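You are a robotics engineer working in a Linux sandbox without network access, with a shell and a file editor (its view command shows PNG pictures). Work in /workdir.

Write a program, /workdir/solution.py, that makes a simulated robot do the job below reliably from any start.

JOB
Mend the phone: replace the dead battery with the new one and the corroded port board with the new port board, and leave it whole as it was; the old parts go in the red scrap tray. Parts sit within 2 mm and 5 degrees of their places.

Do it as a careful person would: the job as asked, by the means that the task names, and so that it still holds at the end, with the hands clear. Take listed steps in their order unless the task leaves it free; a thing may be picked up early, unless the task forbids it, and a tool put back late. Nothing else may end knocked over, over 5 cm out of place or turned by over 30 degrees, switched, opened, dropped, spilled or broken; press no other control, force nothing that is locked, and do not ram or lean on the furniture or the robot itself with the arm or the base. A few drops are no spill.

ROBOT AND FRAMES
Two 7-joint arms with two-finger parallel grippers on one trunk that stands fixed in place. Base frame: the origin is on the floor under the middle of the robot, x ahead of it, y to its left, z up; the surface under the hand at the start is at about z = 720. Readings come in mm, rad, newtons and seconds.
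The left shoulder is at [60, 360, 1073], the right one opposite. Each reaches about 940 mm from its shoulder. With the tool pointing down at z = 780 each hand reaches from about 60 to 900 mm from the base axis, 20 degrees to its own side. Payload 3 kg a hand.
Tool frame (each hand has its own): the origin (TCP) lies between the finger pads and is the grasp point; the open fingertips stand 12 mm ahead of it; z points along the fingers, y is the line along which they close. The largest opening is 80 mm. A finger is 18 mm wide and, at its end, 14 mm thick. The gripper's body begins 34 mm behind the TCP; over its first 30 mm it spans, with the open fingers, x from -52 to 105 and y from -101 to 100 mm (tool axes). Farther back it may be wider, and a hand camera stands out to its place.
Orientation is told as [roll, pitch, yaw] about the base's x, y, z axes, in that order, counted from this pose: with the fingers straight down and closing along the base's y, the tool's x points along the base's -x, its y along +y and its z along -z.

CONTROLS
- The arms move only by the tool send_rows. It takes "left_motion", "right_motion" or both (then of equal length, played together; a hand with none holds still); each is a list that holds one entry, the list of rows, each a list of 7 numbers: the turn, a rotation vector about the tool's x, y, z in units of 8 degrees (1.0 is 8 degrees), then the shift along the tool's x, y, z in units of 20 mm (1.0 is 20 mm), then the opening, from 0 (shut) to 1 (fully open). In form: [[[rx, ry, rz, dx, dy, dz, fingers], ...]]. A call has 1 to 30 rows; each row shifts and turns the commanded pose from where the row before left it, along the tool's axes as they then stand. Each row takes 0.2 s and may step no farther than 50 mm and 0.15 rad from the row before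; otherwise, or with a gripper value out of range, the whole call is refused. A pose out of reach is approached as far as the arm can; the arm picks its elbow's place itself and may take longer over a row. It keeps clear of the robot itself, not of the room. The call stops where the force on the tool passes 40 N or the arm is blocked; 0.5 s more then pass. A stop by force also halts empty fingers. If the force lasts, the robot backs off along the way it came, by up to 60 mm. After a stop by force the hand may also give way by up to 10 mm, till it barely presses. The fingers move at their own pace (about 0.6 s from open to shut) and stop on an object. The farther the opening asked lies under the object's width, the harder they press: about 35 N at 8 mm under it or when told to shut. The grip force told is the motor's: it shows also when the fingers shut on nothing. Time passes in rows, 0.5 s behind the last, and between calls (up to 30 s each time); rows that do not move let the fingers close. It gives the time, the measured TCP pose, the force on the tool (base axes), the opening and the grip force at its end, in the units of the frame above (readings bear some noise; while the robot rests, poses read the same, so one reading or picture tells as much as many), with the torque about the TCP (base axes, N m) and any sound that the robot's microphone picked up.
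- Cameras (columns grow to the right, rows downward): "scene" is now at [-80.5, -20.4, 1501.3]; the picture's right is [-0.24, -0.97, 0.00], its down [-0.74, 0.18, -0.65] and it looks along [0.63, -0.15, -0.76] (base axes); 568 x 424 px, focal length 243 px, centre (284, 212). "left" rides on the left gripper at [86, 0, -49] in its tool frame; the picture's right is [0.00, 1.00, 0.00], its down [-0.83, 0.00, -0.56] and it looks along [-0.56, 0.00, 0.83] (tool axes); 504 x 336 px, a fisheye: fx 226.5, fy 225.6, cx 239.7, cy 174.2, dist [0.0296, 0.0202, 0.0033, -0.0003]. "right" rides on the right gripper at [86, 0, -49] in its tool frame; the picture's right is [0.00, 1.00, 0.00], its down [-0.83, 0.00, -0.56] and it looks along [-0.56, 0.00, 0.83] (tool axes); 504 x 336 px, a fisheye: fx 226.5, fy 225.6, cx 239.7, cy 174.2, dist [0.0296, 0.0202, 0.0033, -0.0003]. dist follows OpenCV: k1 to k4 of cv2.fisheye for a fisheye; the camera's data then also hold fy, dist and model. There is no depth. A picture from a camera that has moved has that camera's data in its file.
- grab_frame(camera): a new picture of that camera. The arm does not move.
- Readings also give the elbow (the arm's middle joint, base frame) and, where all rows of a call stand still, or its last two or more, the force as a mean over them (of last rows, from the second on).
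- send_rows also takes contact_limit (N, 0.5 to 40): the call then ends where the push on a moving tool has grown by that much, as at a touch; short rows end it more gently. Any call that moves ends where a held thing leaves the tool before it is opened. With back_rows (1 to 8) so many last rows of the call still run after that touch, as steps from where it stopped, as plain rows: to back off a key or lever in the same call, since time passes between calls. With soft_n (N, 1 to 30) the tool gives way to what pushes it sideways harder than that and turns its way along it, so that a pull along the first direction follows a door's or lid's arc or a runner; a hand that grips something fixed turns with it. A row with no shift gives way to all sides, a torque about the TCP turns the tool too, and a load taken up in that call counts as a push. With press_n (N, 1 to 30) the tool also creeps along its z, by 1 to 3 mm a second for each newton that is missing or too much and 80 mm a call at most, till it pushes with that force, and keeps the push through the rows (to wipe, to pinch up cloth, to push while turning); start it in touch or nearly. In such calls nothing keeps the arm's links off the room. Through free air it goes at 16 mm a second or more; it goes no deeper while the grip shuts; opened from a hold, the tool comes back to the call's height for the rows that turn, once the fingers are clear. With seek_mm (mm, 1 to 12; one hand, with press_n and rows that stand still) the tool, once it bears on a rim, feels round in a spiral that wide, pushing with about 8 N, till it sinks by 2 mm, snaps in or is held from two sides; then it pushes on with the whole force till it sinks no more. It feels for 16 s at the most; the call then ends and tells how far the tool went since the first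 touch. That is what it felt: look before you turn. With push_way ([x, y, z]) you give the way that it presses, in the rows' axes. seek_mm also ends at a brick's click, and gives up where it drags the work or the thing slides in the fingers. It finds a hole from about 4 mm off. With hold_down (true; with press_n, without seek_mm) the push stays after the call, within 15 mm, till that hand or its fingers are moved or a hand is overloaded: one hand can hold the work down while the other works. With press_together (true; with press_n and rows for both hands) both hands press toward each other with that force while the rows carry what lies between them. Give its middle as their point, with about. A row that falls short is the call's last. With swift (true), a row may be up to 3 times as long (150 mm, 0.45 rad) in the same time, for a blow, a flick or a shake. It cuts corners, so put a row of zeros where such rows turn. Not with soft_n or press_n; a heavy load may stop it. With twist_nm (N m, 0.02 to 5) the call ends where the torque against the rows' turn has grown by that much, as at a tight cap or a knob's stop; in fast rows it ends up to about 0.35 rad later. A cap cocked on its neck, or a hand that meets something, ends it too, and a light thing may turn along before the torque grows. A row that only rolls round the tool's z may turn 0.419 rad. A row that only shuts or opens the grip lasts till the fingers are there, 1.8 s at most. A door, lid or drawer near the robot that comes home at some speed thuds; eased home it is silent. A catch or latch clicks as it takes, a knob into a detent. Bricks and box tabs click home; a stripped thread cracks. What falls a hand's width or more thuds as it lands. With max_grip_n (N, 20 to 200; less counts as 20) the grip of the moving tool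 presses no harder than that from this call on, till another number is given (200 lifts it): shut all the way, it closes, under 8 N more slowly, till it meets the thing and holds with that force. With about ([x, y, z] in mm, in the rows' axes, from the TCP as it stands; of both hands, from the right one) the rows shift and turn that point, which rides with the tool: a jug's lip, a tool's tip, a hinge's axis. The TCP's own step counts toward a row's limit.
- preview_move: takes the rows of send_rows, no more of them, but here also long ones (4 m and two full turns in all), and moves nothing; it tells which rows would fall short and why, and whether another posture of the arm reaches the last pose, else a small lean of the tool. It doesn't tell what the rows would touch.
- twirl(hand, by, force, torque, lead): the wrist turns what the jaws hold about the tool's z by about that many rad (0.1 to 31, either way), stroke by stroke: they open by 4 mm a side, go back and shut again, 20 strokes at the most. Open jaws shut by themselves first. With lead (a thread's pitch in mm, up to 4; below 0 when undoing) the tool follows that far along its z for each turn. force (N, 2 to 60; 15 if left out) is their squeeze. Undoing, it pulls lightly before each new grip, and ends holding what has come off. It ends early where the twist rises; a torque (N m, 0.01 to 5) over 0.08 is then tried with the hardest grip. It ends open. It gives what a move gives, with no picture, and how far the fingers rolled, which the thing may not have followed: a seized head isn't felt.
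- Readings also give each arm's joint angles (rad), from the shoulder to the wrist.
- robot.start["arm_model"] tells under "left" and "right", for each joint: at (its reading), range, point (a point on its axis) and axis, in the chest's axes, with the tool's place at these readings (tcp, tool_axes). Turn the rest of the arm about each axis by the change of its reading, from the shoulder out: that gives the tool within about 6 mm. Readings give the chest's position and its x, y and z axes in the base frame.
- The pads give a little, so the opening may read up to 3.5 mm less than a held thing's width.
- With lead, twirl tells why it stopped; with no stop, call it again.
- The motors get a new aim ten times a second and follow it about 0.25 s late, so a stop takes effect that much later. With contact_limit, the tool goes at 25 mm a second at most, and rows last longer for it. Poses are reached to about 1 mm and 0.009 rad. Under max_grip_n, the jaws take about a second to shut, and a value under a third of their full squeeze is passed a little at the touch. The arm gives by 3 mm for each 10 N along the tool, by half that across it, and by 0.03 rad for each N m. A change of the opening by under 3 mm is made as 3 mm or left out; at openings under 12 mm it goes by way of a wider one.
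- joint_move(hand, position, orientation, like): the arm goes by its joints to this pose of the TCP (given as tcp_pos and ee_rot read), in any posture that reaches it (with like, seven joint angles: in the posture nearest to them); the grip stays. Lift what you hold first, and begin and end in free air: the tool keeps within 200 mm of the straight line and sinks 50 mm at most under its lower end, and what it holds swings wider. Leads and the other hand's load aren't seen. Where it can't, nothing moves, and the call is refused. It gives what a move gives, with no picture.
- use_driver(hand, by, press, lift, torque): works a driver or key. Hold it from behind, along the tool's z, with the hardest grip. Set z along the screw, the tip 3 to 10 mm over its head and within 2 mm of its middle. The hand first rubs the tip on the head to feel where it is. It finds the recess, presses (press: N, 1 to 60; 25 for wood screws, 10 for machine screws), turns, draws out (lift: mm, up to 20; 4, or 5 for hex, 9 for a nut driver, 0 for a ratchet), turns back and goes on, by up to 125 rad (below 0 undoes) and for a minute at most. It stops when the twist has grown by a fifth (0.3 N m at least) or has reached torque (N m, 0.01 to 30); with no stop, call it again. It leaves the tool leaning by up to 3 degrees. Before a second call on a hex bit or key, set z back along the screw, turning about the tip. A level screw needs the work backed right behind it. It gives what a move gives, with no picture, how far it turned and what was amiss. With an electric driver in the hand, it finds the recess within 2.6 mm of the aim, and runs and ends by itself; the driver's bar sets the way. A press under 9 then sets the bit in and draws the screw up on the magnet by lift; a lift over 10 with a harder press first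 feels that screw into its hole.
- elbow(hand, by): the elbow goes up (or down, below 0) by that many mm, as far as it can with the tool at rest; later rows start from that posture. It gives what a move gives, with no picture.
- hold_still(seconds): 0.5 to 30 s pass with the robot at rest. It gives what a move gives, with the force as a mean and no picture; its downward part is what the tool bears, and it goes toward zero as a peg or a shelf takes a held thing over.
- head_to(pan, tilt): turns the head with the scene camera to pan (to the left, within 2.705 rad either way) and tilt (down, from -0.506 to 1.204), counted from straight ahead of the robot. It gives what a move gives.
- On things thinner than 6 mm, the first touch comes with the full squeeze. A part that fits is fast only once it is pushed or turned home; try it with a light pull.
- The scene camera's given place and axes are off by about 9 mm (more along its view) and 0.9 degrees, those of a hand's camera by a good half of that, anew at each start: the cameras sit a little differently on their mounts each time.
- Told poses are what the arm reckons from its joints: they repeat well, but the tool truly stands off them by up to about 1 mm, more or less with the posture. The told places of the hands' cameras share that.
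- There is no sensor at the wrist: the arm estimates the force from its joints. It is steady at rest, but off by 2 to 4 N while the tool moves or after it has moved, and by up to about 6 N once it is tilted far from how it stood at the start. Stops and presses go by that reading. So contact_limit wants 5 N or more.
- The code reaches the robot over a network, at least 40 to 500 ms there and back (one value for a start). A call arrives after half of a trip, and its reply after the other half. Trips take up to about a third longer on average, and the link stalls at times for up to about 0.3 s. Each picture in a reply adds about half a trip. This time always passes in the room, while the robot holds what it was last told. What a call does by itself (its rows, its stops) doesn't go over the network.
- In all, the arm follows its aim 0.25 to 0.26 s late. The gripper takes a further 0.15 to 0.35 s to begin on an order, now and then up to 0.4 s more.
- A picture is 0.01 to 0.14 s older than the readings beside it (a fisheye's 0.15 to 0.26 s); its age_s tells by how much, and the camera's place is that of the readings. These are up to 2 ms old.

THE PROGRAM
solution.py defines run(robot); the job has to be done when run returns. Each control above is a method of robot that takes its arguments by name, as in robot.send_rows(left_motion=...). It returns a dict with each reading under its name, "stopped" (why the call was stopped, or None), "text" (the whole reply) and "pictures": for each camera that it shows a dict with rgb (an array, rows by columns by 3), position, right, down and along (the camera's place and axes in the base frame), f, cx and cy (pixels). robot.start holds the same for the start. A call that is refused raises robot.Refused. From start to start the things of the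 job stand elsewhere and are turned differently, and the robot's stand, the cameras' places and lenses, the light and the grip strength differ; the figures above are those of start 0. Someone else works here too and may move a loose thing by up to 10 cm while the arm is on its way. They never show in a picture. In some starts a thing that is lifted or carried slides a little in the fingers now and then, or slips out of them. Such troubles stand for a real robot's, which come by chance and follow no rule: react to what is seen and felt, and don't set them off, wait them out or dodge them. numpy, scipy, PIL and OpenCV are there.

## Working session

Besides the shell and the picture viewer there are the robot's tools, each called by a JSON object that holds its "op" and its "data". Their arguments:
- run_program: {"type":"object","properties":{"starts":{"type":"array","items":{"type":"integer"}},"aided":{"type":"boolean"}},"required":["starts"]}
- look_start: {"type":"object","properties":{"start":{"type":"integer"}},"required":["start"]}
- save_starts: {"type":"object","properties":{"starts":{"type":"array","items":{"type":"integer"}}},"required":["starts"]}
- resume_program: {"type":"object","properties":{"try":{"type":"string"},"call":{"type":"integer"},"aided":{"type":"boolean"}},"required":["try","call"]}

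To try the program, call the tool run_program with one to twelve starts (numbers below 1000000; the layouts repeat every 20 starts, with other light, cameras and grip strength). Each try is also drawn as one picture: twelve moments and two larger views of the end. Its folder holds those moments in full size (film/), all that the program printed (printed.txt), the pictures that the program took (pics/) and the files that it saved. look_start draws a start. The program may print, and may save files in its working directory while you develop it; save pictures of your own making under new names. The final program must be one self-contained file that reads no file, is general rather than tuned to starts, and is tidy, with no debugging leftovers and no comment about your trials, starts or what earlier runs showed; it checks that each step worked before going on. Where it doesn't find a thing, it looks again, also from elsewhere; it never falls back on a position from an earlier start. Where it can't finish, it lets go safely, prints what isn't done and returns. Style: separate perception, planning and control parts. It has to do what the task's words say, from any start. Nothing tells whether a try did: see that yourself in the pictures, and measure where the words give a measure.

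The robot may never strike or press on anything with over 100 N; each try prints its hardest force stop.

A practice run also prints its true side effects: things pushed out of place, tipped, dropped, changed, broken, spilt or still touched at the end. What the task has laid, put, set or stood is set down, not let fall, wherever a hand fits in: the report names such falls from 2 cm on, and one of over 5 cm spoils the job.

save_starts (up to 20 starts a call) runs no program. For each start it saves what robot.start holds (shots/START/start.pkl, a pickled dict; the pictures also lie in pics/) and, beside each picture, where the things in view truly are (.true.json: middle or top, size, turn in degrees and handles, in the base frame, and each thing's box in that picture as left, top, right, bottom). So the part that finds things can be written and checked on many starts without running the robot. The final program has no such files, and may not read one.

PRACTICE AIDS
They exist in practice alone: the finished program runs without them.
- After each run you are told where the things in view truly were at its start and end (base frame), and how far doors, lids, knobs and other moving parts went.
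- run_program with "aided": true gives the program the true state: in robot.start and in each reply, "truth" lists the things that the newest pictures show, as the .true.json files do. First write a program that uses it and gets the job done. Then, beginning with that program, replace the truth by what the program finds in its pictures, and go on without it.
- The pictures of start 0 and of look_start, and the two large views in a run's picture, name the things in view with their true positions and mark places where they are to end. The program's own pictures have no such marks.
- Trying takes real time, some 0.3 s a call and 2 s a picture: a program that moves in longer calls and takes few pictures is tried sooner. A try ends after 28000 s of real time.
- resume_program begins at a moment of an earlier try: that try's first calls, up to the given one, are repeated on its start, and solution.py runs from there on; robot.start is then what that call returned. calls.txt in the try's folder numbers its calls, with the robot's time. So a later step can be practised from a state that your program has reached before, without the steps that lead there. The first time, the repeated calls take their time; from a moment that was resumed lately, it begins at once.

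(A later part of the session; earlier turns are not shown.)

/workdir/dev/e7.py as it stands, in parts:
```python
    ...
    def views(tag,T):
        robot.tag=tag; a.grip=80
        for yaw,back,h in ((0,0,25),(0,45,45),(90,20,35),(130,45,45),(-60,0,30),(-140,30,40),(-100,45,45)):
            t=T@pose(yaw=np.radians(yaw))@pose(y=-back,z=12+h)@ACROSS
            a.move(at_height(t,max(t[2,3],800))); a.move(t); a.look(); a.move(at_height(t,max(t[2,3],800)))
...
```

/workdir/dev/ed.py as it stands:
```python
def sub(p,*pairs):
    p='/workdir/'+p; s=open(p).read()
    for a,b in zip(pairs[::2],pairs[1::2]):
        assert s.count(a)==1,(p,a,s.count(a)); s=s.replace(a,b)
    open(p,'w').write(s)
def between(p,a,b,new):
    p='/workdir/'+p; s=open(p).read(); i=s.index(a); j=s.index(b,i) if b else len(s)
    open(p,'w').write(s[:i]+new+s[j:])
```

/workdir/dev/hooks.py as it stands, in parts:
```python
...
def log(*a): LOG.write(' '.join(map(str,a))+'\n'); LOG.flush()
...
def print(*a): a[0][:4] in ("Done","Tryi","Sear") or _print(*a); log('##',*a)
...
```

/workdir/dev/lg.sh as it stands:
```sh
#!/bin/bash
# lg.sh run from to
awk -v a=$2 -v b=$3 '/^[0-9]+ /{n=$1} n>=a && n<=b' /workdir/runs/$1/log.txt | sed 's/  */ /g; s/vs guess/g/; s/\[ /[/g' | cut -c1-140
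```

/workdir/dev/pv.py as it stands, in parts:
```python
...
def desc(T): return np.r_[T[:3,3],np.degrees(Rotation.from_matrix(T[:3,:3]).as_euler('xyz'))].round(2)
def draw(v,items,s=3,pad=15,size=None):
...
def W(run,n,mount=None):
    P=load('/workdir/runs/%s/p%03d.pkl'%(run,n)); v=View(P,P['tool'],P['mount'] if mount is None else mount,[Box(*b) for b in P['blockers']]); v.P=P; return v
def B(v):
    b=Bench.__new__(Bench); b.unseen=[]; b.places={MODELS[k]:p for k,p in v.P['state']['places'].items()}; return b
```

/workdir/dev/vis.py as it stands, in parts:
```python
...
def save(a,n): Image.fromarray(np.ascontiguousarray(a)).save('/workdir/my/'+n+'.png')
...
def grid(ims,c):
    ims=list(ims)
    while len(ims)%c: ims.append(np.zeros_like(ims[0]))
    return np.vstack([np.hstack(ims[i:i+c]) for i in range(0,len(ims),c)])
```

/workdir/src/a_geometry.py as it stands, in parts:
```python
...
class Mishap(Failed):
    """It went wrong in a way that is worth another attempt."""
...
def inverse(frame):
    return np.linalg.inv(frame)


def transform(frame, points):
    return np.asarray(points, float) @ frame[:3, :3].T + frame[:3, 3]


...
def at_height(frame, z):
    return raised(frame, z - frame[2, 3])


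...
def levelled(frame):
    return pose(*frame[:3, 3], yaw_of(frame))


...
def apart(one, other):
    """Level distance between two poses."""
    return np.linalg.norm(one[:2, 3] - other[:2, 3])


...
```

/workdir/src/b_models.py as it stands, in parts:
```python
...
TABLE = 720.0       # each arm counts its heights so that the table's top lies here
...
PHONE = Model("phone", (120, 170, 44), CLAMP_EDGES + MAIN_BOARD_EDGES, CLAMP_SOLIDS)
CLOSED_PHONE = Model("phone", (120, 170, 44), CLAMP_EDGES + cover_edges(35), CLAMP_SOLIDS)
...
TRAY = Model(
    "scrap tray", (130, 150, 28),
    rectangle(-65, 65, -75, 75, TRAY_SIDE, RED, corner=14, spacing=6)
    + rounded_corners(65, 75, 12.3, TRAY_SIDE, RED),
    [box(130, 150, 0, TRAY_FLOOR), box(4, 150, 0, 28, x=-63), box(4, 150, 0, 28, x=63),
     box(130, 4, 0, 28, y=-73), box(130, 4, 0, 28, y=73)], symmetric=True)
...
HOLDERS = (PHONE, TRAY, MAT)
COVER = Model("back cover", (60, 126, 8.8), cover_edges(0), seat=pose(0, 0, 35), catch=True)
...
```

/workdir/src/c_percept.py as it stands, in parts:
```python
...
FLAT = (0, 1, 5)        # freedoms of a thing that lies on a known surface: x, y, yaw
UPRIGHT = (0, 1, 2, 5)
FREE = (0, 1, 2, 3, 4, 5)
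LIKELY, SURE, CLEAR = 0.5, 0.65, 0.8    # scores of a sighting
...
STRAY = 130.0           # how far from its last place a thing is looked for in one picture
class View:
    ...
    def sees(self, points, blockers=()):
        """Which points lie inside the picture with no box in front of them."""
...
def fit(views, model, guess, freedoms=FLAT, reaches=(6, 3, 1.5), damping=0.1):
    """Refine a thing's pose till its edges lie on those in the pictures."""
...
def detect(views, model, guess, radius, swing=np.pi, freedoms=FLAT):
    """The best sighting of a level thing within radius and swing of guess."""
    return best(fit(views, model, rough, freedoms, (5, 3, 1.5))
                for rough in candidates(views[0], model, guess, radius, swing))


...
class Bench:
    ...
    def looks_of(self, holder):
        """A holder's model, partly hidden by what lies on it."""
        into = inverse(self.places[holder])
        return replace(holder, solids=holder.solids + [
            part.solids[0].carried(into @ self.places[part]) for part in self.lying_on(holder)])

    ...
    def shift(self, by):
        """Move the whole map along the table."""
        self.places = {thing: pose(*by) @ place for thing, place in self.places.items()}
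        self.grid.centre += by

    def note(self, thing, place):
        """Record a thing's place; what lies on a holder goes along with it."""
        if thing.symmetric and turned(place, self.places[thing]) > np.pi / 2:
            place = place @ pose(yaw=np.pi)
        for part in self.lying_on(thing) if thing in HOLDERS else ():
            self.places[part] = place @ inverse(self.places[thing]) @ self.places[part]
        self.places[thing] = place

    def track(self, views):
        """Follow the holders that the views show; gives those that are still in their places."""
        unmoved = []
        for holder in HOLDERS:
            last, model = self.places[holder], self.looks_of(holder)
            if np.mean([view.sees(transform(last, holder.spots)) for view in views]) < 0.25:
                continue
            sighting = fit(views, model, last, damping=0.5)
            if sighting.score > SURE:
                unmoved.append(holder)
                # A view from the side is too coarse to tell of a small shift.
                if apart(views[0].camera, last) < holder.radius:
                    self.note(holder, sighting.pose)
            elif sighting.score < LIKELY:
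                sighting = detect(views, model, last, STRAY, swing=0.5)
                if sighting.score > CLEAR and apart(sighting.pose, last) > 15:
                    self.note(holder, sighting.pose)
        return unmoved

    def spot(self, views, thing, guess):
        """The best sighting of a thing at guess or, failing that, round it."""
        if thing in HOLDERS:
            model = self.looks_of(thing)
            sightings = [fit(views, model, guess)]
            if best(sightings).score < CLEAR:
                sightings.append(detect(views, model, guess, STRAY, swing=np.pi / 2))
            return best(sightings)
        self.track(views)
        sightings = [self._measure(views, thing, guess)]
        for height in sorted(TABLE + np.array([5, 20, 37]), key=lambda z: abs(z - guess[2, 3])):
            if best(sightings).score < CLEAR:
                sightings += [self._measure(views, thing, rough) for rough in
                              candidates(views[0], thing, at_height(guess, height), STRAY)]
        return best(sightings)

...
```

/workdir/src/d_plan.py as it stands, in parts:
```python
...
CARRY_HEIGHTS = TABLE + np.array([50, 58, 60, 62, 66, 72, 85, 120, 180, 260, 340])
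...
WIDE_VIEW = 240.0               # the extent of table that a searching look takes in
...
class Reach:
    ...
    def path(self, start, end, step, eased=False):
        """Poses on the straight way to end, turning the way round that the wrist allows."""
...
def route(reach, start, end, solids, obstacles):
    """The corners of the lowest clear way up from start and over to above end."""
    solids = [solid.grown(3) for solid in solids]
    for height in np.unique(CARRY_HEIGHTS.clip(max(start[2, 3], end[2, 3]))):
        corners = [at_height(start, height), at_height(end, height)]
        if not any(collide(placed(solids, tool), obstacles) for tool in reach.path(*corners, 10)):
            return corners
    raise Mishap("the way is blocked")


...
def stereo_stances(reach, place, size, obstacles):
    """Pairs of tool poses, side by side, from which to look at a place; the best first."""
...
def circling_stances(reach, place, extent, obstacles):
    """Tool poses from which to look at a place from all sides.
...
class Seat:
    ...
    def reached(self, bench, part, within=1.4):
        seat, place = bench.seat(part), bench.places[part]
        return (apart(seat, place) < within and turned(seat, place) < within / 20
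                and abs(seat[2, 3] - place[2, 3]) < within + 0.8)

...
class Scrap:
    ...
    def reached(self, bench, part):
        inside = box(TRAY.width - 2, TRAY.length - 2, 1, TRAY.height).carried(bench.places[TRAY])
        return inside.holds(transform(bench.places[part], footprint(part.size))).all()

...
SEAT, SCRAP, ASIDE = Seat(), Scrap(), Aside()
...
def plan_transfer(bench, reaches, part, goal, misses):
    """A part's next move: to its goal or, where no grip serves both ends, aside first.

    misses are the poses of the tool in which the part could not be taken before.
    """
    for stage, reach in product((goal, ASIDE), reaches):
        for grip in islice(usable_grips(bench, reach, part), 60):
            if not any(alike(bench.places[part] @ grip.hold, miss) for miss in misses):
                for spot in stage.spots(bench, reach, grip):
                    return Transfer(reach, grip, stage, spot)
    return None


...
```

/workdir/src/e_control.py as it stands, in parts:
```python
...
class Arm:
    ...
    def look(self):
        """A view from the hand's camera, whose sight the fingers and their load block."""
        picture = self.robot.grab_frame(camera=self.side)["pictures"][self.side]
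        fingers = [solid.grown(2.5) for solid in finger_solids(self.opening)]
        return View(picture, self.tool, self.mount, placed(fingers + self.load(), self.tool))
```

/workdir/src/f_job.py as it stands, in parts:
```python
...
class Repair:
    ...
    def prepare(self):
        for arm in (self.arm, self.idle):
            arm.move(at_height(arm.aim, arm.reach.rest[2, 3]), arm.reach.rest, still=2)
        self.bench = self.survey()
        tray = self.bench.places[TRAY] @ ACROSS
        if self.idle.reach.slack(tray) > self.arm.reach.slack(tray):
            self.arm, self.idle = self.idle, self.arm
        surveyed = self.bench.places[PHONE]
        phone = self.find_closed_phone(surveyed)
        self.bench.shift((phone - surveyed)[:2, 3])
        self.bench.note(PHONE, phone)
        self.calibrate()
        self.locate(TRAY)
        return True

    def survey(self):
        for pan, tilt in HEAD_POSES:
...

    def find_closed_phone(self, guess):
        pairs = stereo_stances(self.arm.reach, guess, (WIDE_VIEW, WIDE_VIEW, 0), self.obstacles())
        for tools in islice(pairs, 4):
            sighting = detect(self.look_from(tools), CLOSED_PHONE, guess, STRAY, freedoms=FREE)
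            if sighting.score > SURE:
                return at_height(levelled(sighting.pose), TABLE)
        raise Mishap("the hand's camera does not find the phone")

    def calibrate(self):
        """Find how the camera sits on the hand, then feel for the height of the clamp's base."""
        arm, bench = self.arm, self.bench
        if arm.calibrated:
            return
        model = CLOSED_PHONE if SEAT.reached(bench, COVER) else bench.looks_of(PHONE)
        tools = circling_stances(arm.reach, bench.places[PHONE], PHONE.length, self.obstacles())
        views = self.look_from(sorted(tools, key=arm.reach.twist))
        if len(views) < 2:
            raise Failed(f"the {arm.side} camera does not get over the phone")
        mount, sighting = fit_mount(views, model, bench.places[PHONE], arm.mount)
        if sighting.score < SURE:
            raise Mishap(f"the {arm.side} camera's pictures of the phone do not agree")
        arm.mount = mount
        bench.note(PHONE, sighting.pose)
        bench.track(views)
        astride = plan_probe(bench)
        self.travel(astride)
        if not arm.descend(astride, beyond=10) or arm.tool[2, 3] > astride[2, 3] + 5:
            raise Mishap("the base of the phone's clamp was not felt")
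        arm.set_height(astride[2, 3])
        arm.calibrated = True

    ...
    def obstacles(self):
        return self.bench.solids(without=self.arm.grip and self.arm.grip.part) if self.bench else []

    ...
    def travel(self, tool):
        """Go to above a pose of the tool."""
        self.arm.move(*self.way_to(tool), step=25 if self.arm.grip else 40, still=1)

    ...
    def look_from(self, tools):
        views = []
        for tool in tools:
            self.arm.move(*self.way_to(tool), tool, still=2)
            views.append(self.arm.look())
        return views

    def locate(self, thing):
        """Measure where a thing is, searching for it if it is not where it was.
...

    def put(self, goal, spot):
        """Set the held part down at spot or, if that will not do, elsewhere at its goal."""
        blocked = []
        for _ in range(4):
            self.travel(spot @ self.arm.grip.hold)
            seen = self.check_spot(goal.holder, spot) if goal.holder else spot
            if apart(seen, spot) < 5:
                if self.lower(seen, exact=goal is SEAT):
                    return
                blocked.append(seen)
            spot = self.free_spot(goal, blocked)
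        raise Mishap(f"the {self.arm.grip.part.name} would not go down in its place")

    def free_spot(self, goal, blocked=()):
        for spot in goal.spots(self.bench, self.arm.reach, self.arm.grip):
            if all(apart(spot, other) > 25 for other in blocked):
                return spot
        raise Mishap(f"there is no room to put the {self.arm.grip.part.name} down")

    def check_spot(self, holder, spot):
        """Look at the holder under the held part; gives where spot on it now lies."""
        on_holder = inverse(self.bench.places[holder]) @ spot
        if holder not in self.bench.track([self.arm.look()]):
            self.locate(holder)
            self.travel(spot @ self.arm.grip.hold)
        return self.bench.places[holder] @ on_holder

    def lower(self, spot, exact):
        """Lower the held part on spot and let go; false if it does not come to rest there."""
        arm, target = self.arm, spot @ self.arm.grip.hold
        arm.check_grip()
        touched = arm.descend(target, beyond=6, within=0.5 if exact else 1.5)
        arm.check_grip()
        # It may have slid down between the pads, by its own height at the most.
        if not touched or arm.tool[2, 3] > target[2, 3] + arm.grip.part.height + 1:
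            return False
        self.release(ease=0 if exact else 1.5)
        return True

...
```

```bash
cd /workdir; dev/lg.sh 023_start400 91 99 | cut -c1-110; echo; dev/lg.sh 023_start400 144 148| cut -c1-110; echo; dev/lg.sh 023_start400 229 235| cut -c1-110; echo;  dev/lg.sh 023_start400 431 436| cut -c1-110; echo; dev/lg.sh 023_start405 103 120| cut -c1-110; echo; dev/lg.sh 023_start410 126 137 | cut -c1-110; echo; dev/lg.sh 023_start407 139 146 | cut -c1-110
```

```text
91 t227 r n5 [609.5 -12.2 813.8] [0.1 0.1 89.9] o46.4 g0 F[-2.7 -0.9 -0.8] 
92 t231 r n13 [608.8 -11.8 776.9] [0.1 0.2 89.9] o46.4 g0 F[-2.4 -0.5 -2.2] CL 
93 t232 r n1 [608.8 -11.9 777. ] [0.1 0.1 89.9] o46.4 g0 F[-2.4 -0.4 -2.2] 
94 t233 r n1 [609.7 -11.9 777.1] [0.1 0.1 89.9] o46.4 g0 F[-3.1 -0.2 -2.5] 
95 t238 r n21 [610.2 -12. 769.6] [0.1 0.1 89.9] o46.4 g0 F[-1.1 -0.2 -0.7] CL touch
96 t240 r n4 [610.3 -12. 769.7] [0.1 0.1 89.9] o43.2 g19 F[-0.9 -0.3 -1.5] 
97 t242 r n4 [609.9 -11.9 778.1] [0.1 0.1 89.9] o43.2 g19 F[-1.7 0.3 -2.7] 
 truth dead battery [610. -12. 766. 180. 0.]
98 t245 r n15 [688.2 -69.7 778.2] [0. 0.1 87.9] o26.4 g0 F[-1.8 0.2 0. ] STOP stopped in row 8 (right hand): t
 truth dead battery [687. -51. 731. 180. 24.]
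## Trying again: the right hand was stopped in row 8 (right hand): the held thing left the tool; the commanded
99 t247 r n3 [688. -69.7 778.3] [-0.1 0.1 87.9] o52.4 g0 F[-1.3 0.7 0. ] 

144 t374 r n1 [608.7 31.8 776.5] [0. 0.2 89.8] o46.8 g0 F[-2. 1.1 0. ] 
145 t378 r n20 [609.1 32. 769.4] [-0.1 0.1 90.2] o46.8 g0 F[-3.3 0.6 1. ] CL touch
146 t381 r n4 [609.4 31.9 769.5] [-0.1 0. 90.1] o43.0 g19 F[-1.2 0.5 1.4] 
147 t383 r n4 [614.8 30.9 779.9] [-0.6 -0.3 89.9] o17.8 g0 F[4.7 -0.8 2. ] STOP stopped in row 4 (right hand):
 truth corroded port board [603. 30. 763. -179. 14.]
 truth clamped phone [606. -26. 740. -178. 0.]
## Trying again: the right hand was stopped in row 4 (right hand): the held thing left the tool; the commanded
148 t386 r n3 [615. 30.4 781.2] [-0.9 -0.5 89.9] o51.6 g0 F[-0.7 0.3 -1.8] 
 truth corroded port board [598. 30. 758. -178. 6.]
 truth clamped phone [603. -26. 740. -176. 0.]

229 t572 r n6 [450.5 -167.6 805.8] [0.1 0.1 124.8] o55.0 g0 F[-2.6 -0.3 -2.3] 
230 t577 r n19 [451.3 -167.5 751.5] [0.1 0.1 124.8] o55.0 g0 F[-0.1 0.2 1.7] CL 
231 t578 r n1 [451.4 -167.4 751.6] [0.1 0.1 124.8] o55.0 g0 F[0. 0.2 1.7] 
232 t582 r n12 [451.5 -167.1 744.5] [0.1 0.1 124.8] o55.0 g0 F[-0.4 -0.7 0.1] CL 
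233 t584 r n4 [451.5 -167.1 744.7] [0.1 0.1 124.5] o43.2 g21 F[-0.9 -0.9 -0.5] 
 truth new battery [451. -167. 733. -146. 2.]
234 t586 r n4 [451.3 -167.6 753.5] [0.1 0.1 124.5] o43.2 g20 F[-2.8 0.2 -1.7] 
 truth new battery [451. -167. 742. -146. 2.]
235 t589 r n17 [541.9 -72.8 779. ] [0.1 0.3 106.1] o31.2 g0 F[-0.9 0.5 -1.6] STOP stopped in row 11 (right han
 truth new battery [520. -93. 722. -160. 0.]
## Trying again: the right hand was stopped in row 11 (right hand): the held thing left the tool; the commande

431 pic right
432 t1008 r n7 [831.4 -251.5 782.6] [0.1 -0.2 -91.2] o19.6 g0 F[-3. 0.4 -1.4] 
433 pic right
 SPOT 433 corroded port board 0.88 [805.9 -189. 724. 0. 0. -0.9] g [0.5 0. 0. 0.1] 0.1s
## Done: see that the corroded port board is still in the tray.
434 t1012 r n30 [831. -252.4 1069.6] [0.2 -0.2 -91.3] o19.6 g0 F[-1.8 1.6 0.3] 
## Trying again: the right hand fell short of its aim.
436 t1018 r n3 [390.3 -359.4 1115. ] [0.3 0. -0.2] o19.6 g0 F[-2.1 0.1 -0.3] 
real 1038 cpu 40

103 t217 r n30 [815.7 -131.2 904.2] [-1.9 3. 48.9] o43.1 g20 F[0.5 1.7 0.2] 
 truth dead battery [806. -141. 892. 139. 4.]
104 t219 r n10 [810.4 -138.4 904.4] [0.1 0.1 33.4] o43.1 g20 F[0.4 -0.8 0. ] 
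 truth dead battery [799. -145. 892. 123. 0.]
105 pic right
106 t221 r n7 [779.8 -91.8 904.3] [0.1 0.1 33.4] o43.1 g19 F[-0.6 -0.8 -1.1] 
 truth dead battery [768. -98. 891. 123. 0.]
107 pic right
 SPOT 107 scrap tray 0.98 [856.1 -143.4 720. 0. 0. -0.2] g [-34.2 -78.1 0. 11.2] 0.2s
108 t226 r n20 [759.7 -172.9 886.9] [-0.1 -0.1 -45.1] o43.1 g19 F[-0.3 -0.4 0.2] 
 truth dead battery [750. -164. 874. 45. 0.]
109 pic right
110 t228 r n7 [799.1 -133.1 887. ] [-0.1 -0.1 -45. ] o43.1 g20 F[-0.3 -0.9 -1.7] 
 truth dead battery [789. -124. 874. 45. 0.]
111 pic right
 SPOT 111 scrap tray 0.98 [855.9 -142.4 720. 0. 0. 0. ] g [-0.2 1. 0. 0.2] 0.0s
 NOTE scrap tray [-34.7 -77.2 11.4]
112 t232 r n30 [807.7 -123.6 887.1] [-3.1 5.3 -3.7] o43.1 g19 F[0.3 -1.7 -0.7] 
 truth dead battery [793. -123. 875. 87. 6.]
## Trying again: the right hand fell short of its aim.
113 t238 r n26 [457.7 -4.7 885.6] [-0.1 0.2 89.9] o43.1 g19 F[1.6 -1.6 -0.1] 
 truth dead battery [457. -17. 873. 180. 0.]
114 t245 r n30 [457.8 -5.2 796.3] [-0.1 0.2 89.9] o43.1 g20 F[0. 0.5 0. ] CL 
 truth dead battery [457. -18. 784. 180. 0.]
115 t249 r n18 [458.5 -5.4 742.9] [-0.1 0.2 89.9] o43.1 g19 F[0.5 0.2 1. ] CL 
 truth dead battery [457. -18. 730. 180. 0.]
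116 t250 r n1 [457.3 -5.3 741.2] [-0.1 0.2 89.9] o43.1 g20 F[1.7 -0.4 1.2] 
117 t250 r n1 [457.5 -4.1 741.4] [-0.1 0.2 89.9] o43.1 g20 F[2.3 -0.3 0. ] 
118 t254 r n21 [458. -3.9 734.8] [-0.1 0.2 89.9] o43.1 g19 F[-0.2 -0.8 1.2] CL touch
 truth dead battery [457. -17. 722. 180. 0.]
119 t255 r n3 [457.9 -4.1 735.8] [-0.1 0.2 89.9] o52.1 g0 F[-0.3 -0.8 -0.3] 

126 t277 r n7 [828.7 -231.2 777.4] [0. -0.2 -86. ] o43.0 g17 F[-0.2 0.1 1.3] 
 truth corroded port board [829. -231. 766. 4. 0.]
127 pic right
 NOTE scrap tray [25.4 19.8 -3.9]
 track []
128 t279 r n9 [757.5 -259.1 846.7] [0.1 -0.1 -89.7] o43.0 g17 F[0.4 0.5 -0.6] 
 truth corroded port board [758. -259. 835. 0. 0.]
129 pic right
130 t282 r n7 [813.4 -259.1 846.3] [0. -0.1 -89.7] o43.0 g17 F[0.2 -0.3 0.8] 
 truth corroded port board [814. -259. 834. 0. 0.]
131 pic right
 SPOT 131 scrap tray 1.00 [854.6 -242.1 720. 0. 0. 0.1] g [-0.5 -0.4 0. 0. ] 0.0s
132 t283 r n4 [828.2 -231.6 846.8] [0.1 0. -86.3] o43.0 g17 F[1.1 -0.5 0.1] 
 truth corroded port board [829. -231. 835. 4. 0.]
133 t285 r n5 [852.8 -210.1 846.5] [8.4 1.7 -89.5] o43.0 g18 F[-0.8 -0.4 -0.1] 
 truth corroded port board [855. -210. 835. 0. 9.]
134 pic right
 track [('scrap', 0.8)]
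135 t287 r n30 [852.7 -210. 828.1] [8.4 1.7 -89.5] o31.4 g0 F[0.1 -0.1 1. ] CL thud STOP stopped in row 7 (rig
 truth corroded port board [858. -209. 726. 0. 0.]
## Trying again: the corroded port board is not held; the fingers are 31 mm apart.
136 t289 r n3 [852.7 -210. 828.4] [8.4 1.7 -89.5] o52.5 g0 F[0. -0.2 1. ] 
137 t291 r n9 [758.4 -285.2 818. ] [0. 0. -89.6] o52.5 g0 F[-0.6 1. 1.4] 

139 t310 l n7 [829.5 210.8 799.9] [0. 0.2 -90.3] o52.1 g0 F[1.5 -0.3 1.4] 
140 pic left
 NOTE scrap tray [-1.2 -0.9 0. ]
 SPOT 140 corroded port board 0.89 [836.2 269.3 724. 0. 0. -0.3] g [-0.8 -0.1 0. 0. ] 0.2s
## Done: put the corroded port board in the scrap tray.
 FAKE phone 79
 NOTE phone [48.3 62.8 1.4]
141 t313 l n30 [828.2 210.6 1055.2] [0.1 0. -90.4] o52.1 g0 F[1.6 0.3 0.9] 
## Trying again: the left hand fell short of its aim.
143 t319 l n3 [390.5 360. 1113.8] [0.1 -0.1 0.2] o52.1 g0 F[1. 0.2 -0.4] 
144 t324 r n30 [739.1 -10.4 1112.5] [0. 0. -57.2] o80.0 g0 F[1.2 -0.6 3.6] 
## Trying again: the right hand fell short of its aim.
146 t334 r n30 [739.6 -10.2 1112.7] [0.2 0.2 -57.4] o80.0 g0 F[-0.3 -0.5 3. ] 
## Trying again: the right hand fell short of its aim.
```

```bash
cd /workdir; for p in "400 432 435" "405 110 113" "407 139 145"; do set -- $p; awk -v a=$2 -v b=$3 '$1>=a&&$1<=b{print $1,$2,$9,$10,$11,$12,$13,$14,$15,$16}' runs/023_start$1/joints.txt; echo; done; grep -m3 " g[0-9]* " runs/023_start400/log.txt >/dev/null; for f in runs/02[13]_*; do echo -n "$(awk '/ o5[89]\.[0-9] g[0-9][0-9]/{print $0}' $f/log.txt | grep -o ' g[0-9]*' | head -1)"; done
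```

```text
432 0 0.278 1.171 -0.244 0.977 0.26 1.018 1.634 0
434 0 0.208 1.037 -0.241 0.466 0.202 1.648 1.693 1

110 0 0.339 0.948 -0.068 1.084 0.059 1.112 1.059 0
112 0 0.304 1.288 0.026 0.443 -0.042 1.517 0.379 1
113 0 0.368 0.264 0.354 2.279 -0.164 0.621 -0.723 0

139 1 0.129 1.152 0.117 0.942 -0.127 1.054 -1.337 0
141 1 0.155 1.045 0.129 0.476 -0.112 1.62 -1.363 1
143 1 -0.002 -0.726 0.002 2.62 0.0 1.248 0.003 0
144 0 0.417 0.958 0.192 0.489 -0.157 1.702 1.506 1

 g19 g18 g17 g18 g18 g19 g16 g18 g18 g17 g20 g18 g21 g18 g17 g17 g19 g20 g17 g19 g18 g18
```

```bash
cd /workdir; python3 - <<'E'
import sys; sys.path.insert(0,'/workdir/dev')
from ed import *
sub('src/d_plan.py','''    for height in np.unique(CARRY_HEIGHTS.clip(max(start[2, 3], end[2, 3]))):
        corners = [at_height(start, height), at_height(end, height)]
''','''    for height in CARRY_HEIGHTS:
        corners = [at_height(tool, max(tool[2, 3], height)) for tool in (start, end)]
''')
sub('src/f_job.py','''        surveyed = self.bench.places[PHONE]
        phone = self.find_closed_phone(surveyed)
        self.bench.shift((phone - surveyed)[:2, 3])
        self.bench.note(PHONE, phone)
''','')
between('src/f_job.py','    def find_closed_phone','''        tools = circling_stances(arm.reach, bench.places[PHONE]''','''    def find_phone(self, model):
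        """The phone's rough place, as a camera that is not yet calibrated can tell it."""
        guess = self.bench.places[PHONE]
        pairs = stereo_stances(self.arm.reach, guess, (WIDE_VIEW, WIDE_VIEW, 0), self.obstacles())
        for tools in islice(pairs, 4):
            sighting = detect(self.look_from(tools), model, guess, STRAY, freedoms=FREE)
            if sighting.score > SURE:
                return at_height(levelled(sighting.pose), TABLE)
        raise Mishap(f"the {self.arm.side} camera does not find the phone")

    def calibrate(self):
        """Find how the camera sits on the hand, then feel for the height of the clamp's base."""
        arm, bench = self.arm, self.bench
        if arm.calibrated:
            return
        model = CLOSED_PHONE if SEAT.reached(bench, COVER) else bench.looks_of(PHONE)
        phone = self.find_phone(model)
        if not self.idle.calibrated:
            # The whole map still shares the error of the head's camera.
            bench.shift((phone - bench.places[PHONE])[:2, 3])
        bench.note(PHONE, phone)
''')
between('src/f_job.py','    def put(self','    def free_spot','''    def put(self, goal, spot):
        """Set the held part down at spot or, if that will not do, elsewhere at its goal."""
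        blocked = []
        for _ in range(4):
            self.travel(spot @ self.arm.grip.hold)
            seen = self.check_spot(goal.holder, spot) if goal.holder else spot
            if apart(seen, spot) < 5:
                if self.lower(seen, exact=goal is SEAT):
                    return
                blocked.append(seen)
            spot = self.free_spot(goal, blocked)
        raise Mishap(f"the {self.arm.grip.part.name} would not go down in its place")

''')
between('src/f_job.py','        on_holder = inverse','    def lower','''        before = self.bench.places[holder]
        if holder not in self.bench.track([self.arm.look()]):
            self.lost.add(holder)
            raise Mishap(f"the {holder.name} is not where it was")
        return self.bench.places[holder] @ inverse(before) @ spot

''')
sub('src/f_job.py','''        self.calibrate()
        self.locate(part)
''','''        self.calibrate()
        for thing in (*self.lost, part):
            self.locate(thing)
        self.lost.clear()
''','''could not be taken
''','''could not be taken
        self.lost = {TRAY}      # holders to be looked for closely before the next move
''','''        self.calibrate()
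        self.locate(TRAY)
''','''        self.calibrate()
''')
between('src/c_percept.py','    def track(self','    def spot(self','''    def track(self, views):
        """Follow the holders that the views should show; gives those that were found."""
        found = []
        for holder in HOLDERS:
            last, model = self.places[holder], self.looks_of(holder)
            if np.mean([view.sees(transform(last, holder.spots)) for view in views]) < 0.25:
                continue
            sighting = fit(views, model, last, damping=0.5)
            if sighting.score > SURE:
                found.append(holder)
                # A view from the side is too coarse to tell of a small shift.
                if apart(views[0].camera, last) < holder.radius:
                    self.note(holder, sighting.pose)
            elif sighting.score < LIKELY:
                sighting = detect(views, model, last, STRAY, swing=0.5)
                if sighting.score > CLEAR and apart(sighting.pose, last) > 15:
                    found.append(holder)
                    self.note(holder, sighting.pose)
        return found

''')
E
# how often did the single look under the load miss the holder in ordinary runs?
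for f in runs/01[5679]_*/log.txt runs/021_*/log.txt; do awk -v f=$f '/PLAN.*(Seat|Scrap)/{g=($0~/Seat/)?"phone":"scrap"} /^[0-9]+ t/{h=($0~/ g[12][0-9] /)} /  track/&&h{ if(index($0,g)==0) print f,g,"MISS"; else print g,"ok"}' $f; done | sort | uniq -c
for f in runs/021_*/log.txt runs/01[56]_*/log.txt; do awk '/PLAN/{g=$0; sub(/ \[.*/,"",g)} /^[0-9]+ t.* g[12][0-9] /&&!/ o0/{s=$0; sub(/\].*/,"",s); n=split(s,a," "); print g,int(a[n])}' $f; done | awk '{z=$NF; $NF=""; if(z>m[$0])m[$0]=z} END{for(k in m)print k,m[k]}'
```

```text
    249 phone ok
      1 runs/016_start102/log.txt scrap MISS
      1 runs/016_start109/log.txt scrap MISS
      1 runs/021_start305/log.txt phone MISS
    103 scrap ok
PLAN coil plate Aside  782
PLAN loudspeaker Seat  780
PLAN back cover Seat  781
PLAN dead battery Scrap  850
PLAN coil plate Seat  781
PLAN corroded port board Scrap  851
PLAN new battery Seat  828
PLAN new port board Seat  779
PLAN loudspeaker Aside  780
PLAN back cover Aside  781
```

```bash
cd /workdir/dev; cat > k5.py <<'E'
exec(open('pv.py').read())
import re
ims=[]; S={'scrap tray':[],'phone':[]}
for f in sorted(glob.glob('/workdir/runs/016_*/log.txt')+glob.glob('/workdir/runs/021_*/log.txt')):
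    run=f.split('/')[3]; H=None
    for l in open(f):
        if 'PLAN' in l: H=PHONE if 'Seat' in l else TRAY if 'Scrap' in l else None
        m=re.match(r'(\d+) pic (right|left)',l)
        if m and H:
            n=int(m.group(1)); v=W(run,n)
            if v.P['hold']:
                b=B(v); mod=b.looks_of(H); s=fit([v],mod,b.places[H],damping=.5); vis=v.sees(transform(b.places[H],H.spots)).mean()
                S[H.name].append((round(s.score,2),round(vis,2),run[4:],n))
                if s.score<=SURE or vis<.25: ims.append(draw(v,[(mod,s.pose)],s=1))
            H=None
for k,v in S.items(): print(k,len(v),[tuple(map(str,x)) for x in sorted(v)[:7]],'min vis',min(x[1] for x in v))
save(grid(ims,3),'a')
E
python3 k5.py | tr -d "'"
```

```text
scrap tray 48 [(0.26, 0.6, start109, 122), (0.75, 0.62, start316, 119), (0.76, 0.5, start307, 99), (0.78, 0.58, start306, 99), (0.83, 0.51, start102, 98), (0.87, 0.61, start118, 118), (0.87, 0.64, start111, 102)] min vis 0.44
phone 120 [(0.55, 0.72, start305, 179), (0.78, 0.56, start104, 187), (0.89, 0.64, start111, 149), (0.9, 0.63, start104, 240), (0.94, 0.56, start310, 188), (0.94, 0.64, start310, 146), (0.95, 0.72, start310, 169)] min vis 0.29
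```

View /workdir/my/a.png

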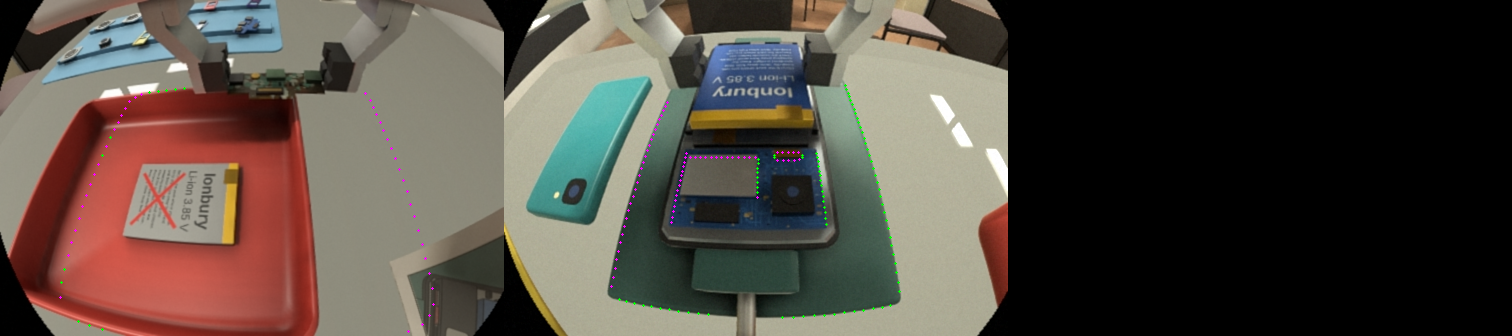

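```bash
cd /workdir; dev/lg.sh 021_start305 177 187 | cut -c1-120; grep -n "NOTE scrap" runs/016_start102/log.txt runs/016_start109/log.txt; grep -h "NOTE" runs/01[56]_*/log.txt runs/021_*/log.txt | awk '{s=$0; sub(/.*\[ */,"",s); split(s,a," "); if(a[1]^2+a[2]^2>200) print}'; grep -n "grab_frame" old/*.py dev/base.py | head -4; cd dev; python3 - <<'E'
exec(open('pv.py').read())
v=W('021_start305',179); b=B(v); m=b.looks_of(PHONE)
for fr in (FLAT,UPRIGHT,FREE):
    s=fit([v],m,b.places[PHONE],fr); print(s.score,desc(inverse(b.places[PHONE])@s.pose))
v=W('016_start104',187); b=B(v); m=b.looks_of(PHONE)
for fr in (FLAT,UPRIGHT,FREE):
    s=fit([v],m,b.places[PHONE],fr); print(s.score,desc(inverse(b.places[PHONE])@s.pose))
E
```

```text
177 t358 r n4 [465.3 -207.5 752.9] [0.2 -0.1 66.5] o43.1 g19 F[0.4 0. -2.6] 
178 t364 r n21 [660.6 -12.1 780.4] [0.2 0.1 90.1] o43.1 g19 F[0. 0. -2.2] 
179 pic right
 track []
180 t366 r n7 [688.5 -20.1 828.4] [0.2 0.1 90. ] o43.1 g19 F[-0.6 2. -2.7] 
181 pic right
182 t368 r n7 [632.6 -19.7 828.3] [0.2 0.1 90. ] o43.1 g18 F[1.7 0.5 -1.9] 
183 pic right
 SPOT 183 phone 0.99 [659.7 -17.8 720. 0. 0. -179.9] g [0.1 0.2 0. -0.1] 0.1s
184 t369 r n4 [660.2 -12.5 828.3] [0.2 0.1 90. ] o43.1 g19 F[-0.8 1. -2. ] 
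185 t373 r n18 [660.6 -13.1 777.5] [0.2 0.2 90. ] o43.1 g19 F[-0.8 0. -0.6] CL 
186 t374 r n1 [660.5 -13. 777.7] [0.2 0.1 90. ] o43.1 g19 F[-0.8 -0.2 -0.8] 
187 t375 r n1 [659.5 -12.7 777.1] [0.2 0.1 90. ] o43.1 g18 F[0.5 -0.3 -1.6] 
runs/016_start102/log.txt:34:    NOTE scrap tray [-5.   8.2  0.3]
runs/016_start102/log.txt:133:    NOTE scrap tray [  0.1 -27.3   0.2]
runs/016_start102/log.txt:138:    NOTE scrap tray [ -0.5 -19.9  -0.3]
runs/016_start102/log.txt:143:    NOTE scrap tray [-0.2 47.3  0.1]
runs/016_start109/log.txt:34:    NOTE scrap tray [-8.9  4.7  0.8]
runs/016_start109/log.txt:133:    NOTE scrap tray [  0.  -37.1  -0.1]
runs/016_start109/log.txt:138:    NOTE scrap tray [ 0.2 -9.9  0. ]
runs/016_start109/log.txt:187:    NOTE scrap tray [-0.3 47.1 -0.1]
    NOTE scrap tray [  0.1 -27.3   0.2]
    NOTE scrap tray [ -0.5 -19.9  -0.3]
    NOTE scrap tray [-0.2 47.3  0.1]
    NOTE scrap tray [  0.  -37.1  -0.1]
    NOTE scrap tray [-0.3 47.1 -0.1]
    NOTE scrap tray [-13.2  -5.5  -0.2]
    NOTE scrap tray [15.4  2.3  0.1]
dev/base.py:44:        d=s.r.grab_frame(camera=cam)
0.5466666666666666 [-0.02 -0.31  0.    0.    0.    0.08]
0.9867549668874173 [ 0.47 -0.43  1.4   0.    0.    0.13]
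1.0 [ 0.45 -0.44  1.36  0.01 -0.34  0.05]
0.7777777777777778 [ 0.1   0.04  0.    0.    0.   -0.11]
0.7647058823529411 [ 0.1   0.04  0.15  0.    0.   -0.11]
0.8317757009345794 [-0.77  0.03  0.14 -0.08 -1.87 -0.13]grep: old/*.py: No such file or directory
```

```bash
cd /workdir; sed -n 40,50p dev/base.py | cut -c1-200; sed -n 127,160p runs/016_start102/log.txt | sed 's/  */ /g' | cut -c1-100 | grep -v "truth dead"; grep -n "truth red" runs/01[3-9]_*/log.txt runs/023_*/log.txt | sed 's/  */ /g' | grep -E "102|109"
```

```text
        return d
    def by(s,d,**k): return s.go(s.cp+np.array(d,float),**k)
    def pic(s,name,cam=None,show=False):
        cam=cam or s.h
        d=s.r.grab_frame(camera=cam)
        P=dict(d['pictures'][cam]); P['tcp']=s.p; P['R']=s.R; P['truth']=d.get('truth'); P['open']=s.open
        if show:
            for t in P['truth']:
                if t['name'] not in ('leaflet','red scrap tray','new parts mat','clamped phone','camera bezel','ribbed drying mat','camera module','dual sim holder','charge port board'): print('    ',
        pickle.dump(P,open(name+'.pkl','wb')); return P
95 t225 r n4 [558.9 -12.2 769.2] [ 0. 0.2 90.1] o43.1 g17 F[-1.4 -0.9 1.7] 
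96 t226 r n4 [558.5 -12.2 778. ] [ 0. 0.2 90.1] o43.1 g17 F[-1.3 -0.9 0.6] 
97 t230 r n16 [ 754.5 -110.9 778. ] [-0.2 -0.2 89.7] o43.1 g17 F[-0.9 -0.2 -0.4] 
98 pic right
 NOTE scrap tray [ 0.1 -27.3 0.2]
 track [('phone', 0.79), ('scrap', 0.92)]
99 t232 r n4 [ 754.5 -138.2 778. ] [ 0.3 -0.2 90.3] o43.1 g17 F[-0.4 -0.5 0.1] 
100 pic right
 NOTE scrap tray [ -0.5 -19.9 -0.3]
 track [('phone', 0.71), ('scrap', 0.71)]
101 t238 r n20 [ 778. -181.5 778.2] [-0.1 0.1 0.1] o43.1 g17 F[-1.3 0.9 0.5] 
102 pic right
 NOTE scrap tray [-0.2 47.3 0.1]
 track []
103 t243 r n15 [ 725. -153.4 850.4] [ -0.4 0.1 -44.8] o43.1 g18 F[ 0.6 0.3 -0.6] 
104 pic right
105 t245 r n7 [ 764.2 -113.2 850. ] [ -0.1 -0.2 -44.8] o43.1 g18 F[-0.2 0.4 -0.8] 
106 pic right
 SPOT 106 scrap tray 0.90 [ 754.8 -142.4 720. 0. 0. -0.1] vs guess [ 0.5 -0. 0. 0. ] 0.0s
107 t249 r n11 [ 778. -181.7 850. ] [ 0.1 0.1 -0.1] o43.1 g17 F[-0.6 0.7 0.7] 
108 t253 r n20 [ 754.6 -111.1 850.5] [-0.1 0. 90.1] o43.1 g17 F[ 0.5 -0.4 -1.1] 
109 pic right
 track [('phone', 0.95), ('scrap', 1.0), ('mat o', 1.0)]
110 t261 r n30 [ 754.8 -110.9 761.6] [-0.1 0. 90.1] o43.1 g17 F[-1.2 0. 0.3] CL 
111 t263 r n6 [ 754.6 -110.7 744.8] [-0.1 0. 90.1] o43.1 g17 F[-0.5 0.8 1.2] CL 
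```

```bash
cd /workdir/dev; cat > k6.py <<'E'
exec(open('pv.py').read())
import re
ims=[]; S={'scrap tray':[],'phone':[]}
for f in sorted(glob.glob('/workdir/runs/01[5679]_*/log.txt')+glob.glob('/workdir/runs/021_*/log.txt')):
    run=f.split('/')[3]; H=None
    for l in open(f):
        if 'PLAN' in l: H=PHONE if 'Seat' in l else TRAY if 'Scrap' in l else None
        m=re.match(r'(\d+) pic (right|left)',l)
        if m and H:
            n=int(m.group(1)); v=W(run,n)
            if v.P['hold']:
                b=B(v); mod=b.looks_of(H); s=fit([v],mod,b.places[H],damping=.5); z=fit([v],mod,b.places[H],reaches=(1.5,),damping=3)
                d=apart(s.pose,b.places[H]); S[H.name].append((round(d,1),round(s.score,2),round(z.score,2),run[4:],n))
                if d>12 and len(ims)<6: ims+= [draw(v,[(mod,b.places[H])],s=1),draw(v,[(mod,s.pose)],s=1)]
            H=None
for k,v in S.items(): print(k,len(v),[tuple(map(str,x)) for x in sorted(v)[::-1][:12]])
save(grid(ims[:4],4),'a')
E
python3 k6.py | tr -d "'"
```

```text
scrap tray 94 [(3.7, 0.88, 0.52, start305, 132), (1.6, 0.71, 0.6, start17, 119), (1.4, 0.91, 0.52, start205, 140), (1.3, 1.0, 0.6, start5, 125), (1.3, 1.0, 0.28, start219, 128), (1.2, 1.0, 0.77, start214, 212), (1.2, 1.0, 0.64, start208, 132), (1.1, 1.0, 1.0, start310, 122), (1.1, 1.0, 0.96, start111, 125), (1.1, 0.99, 0.73, start213, 183), (1.1, 0.96, 0.95, start101, 99), (1.1, 0.87, 0.72, start111, 102)]
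phone 251 [(1.3, 0.97, 0.61, start27, 265), (0.8, 1.0, 0.97, start307, 247), (0.8, 1.0, 0.84, start308, 253), (0.8, 1.0, 0.73, start204, 313), (0.8, 0.99, 0.54, start207, 329), (0.7, 1.0, 1.0, start118, 271), (0.7, 1.0, 0.99, start313, 252), (0.7, 1.0, 0.79, start217, 221), (0.7, 0.98, 0.81, start301, 142), (0.7, 0.98, 0.66, start217, 197), (0.7, 0.96, 0.86, start3, 163), (0.7, 0.95, 0.68, start19, 167)]Traceback (most recent call last):
  File "/workdir/dev/k6.py", line 17, in <module>
    save(grid(ims[:4],4),'a')
         ~~~~^^^^^^^^^^^
  File "/workdir/dev/vis.py", line 35, in grid
    return np.vstack([np.hstack(ims[i:i+c]) for i in range(0,len(ims),c)])
           ~~~~~~~~~^^^^^^^^^^^^^^^^^^^^^^^^^^^^^^^^^^^^^^^^^^^^^^^^^^^^^^
    return _nx.concatenate(arrs, 0, dtype=dtype, casting=casting)
           ~~~~~~~~~~~~~~~^^^^^^^^^^^^^^^^^^^^^^^^^^^^^^^^^^^^^^^
ValueError: need at least one array to concatenate
```

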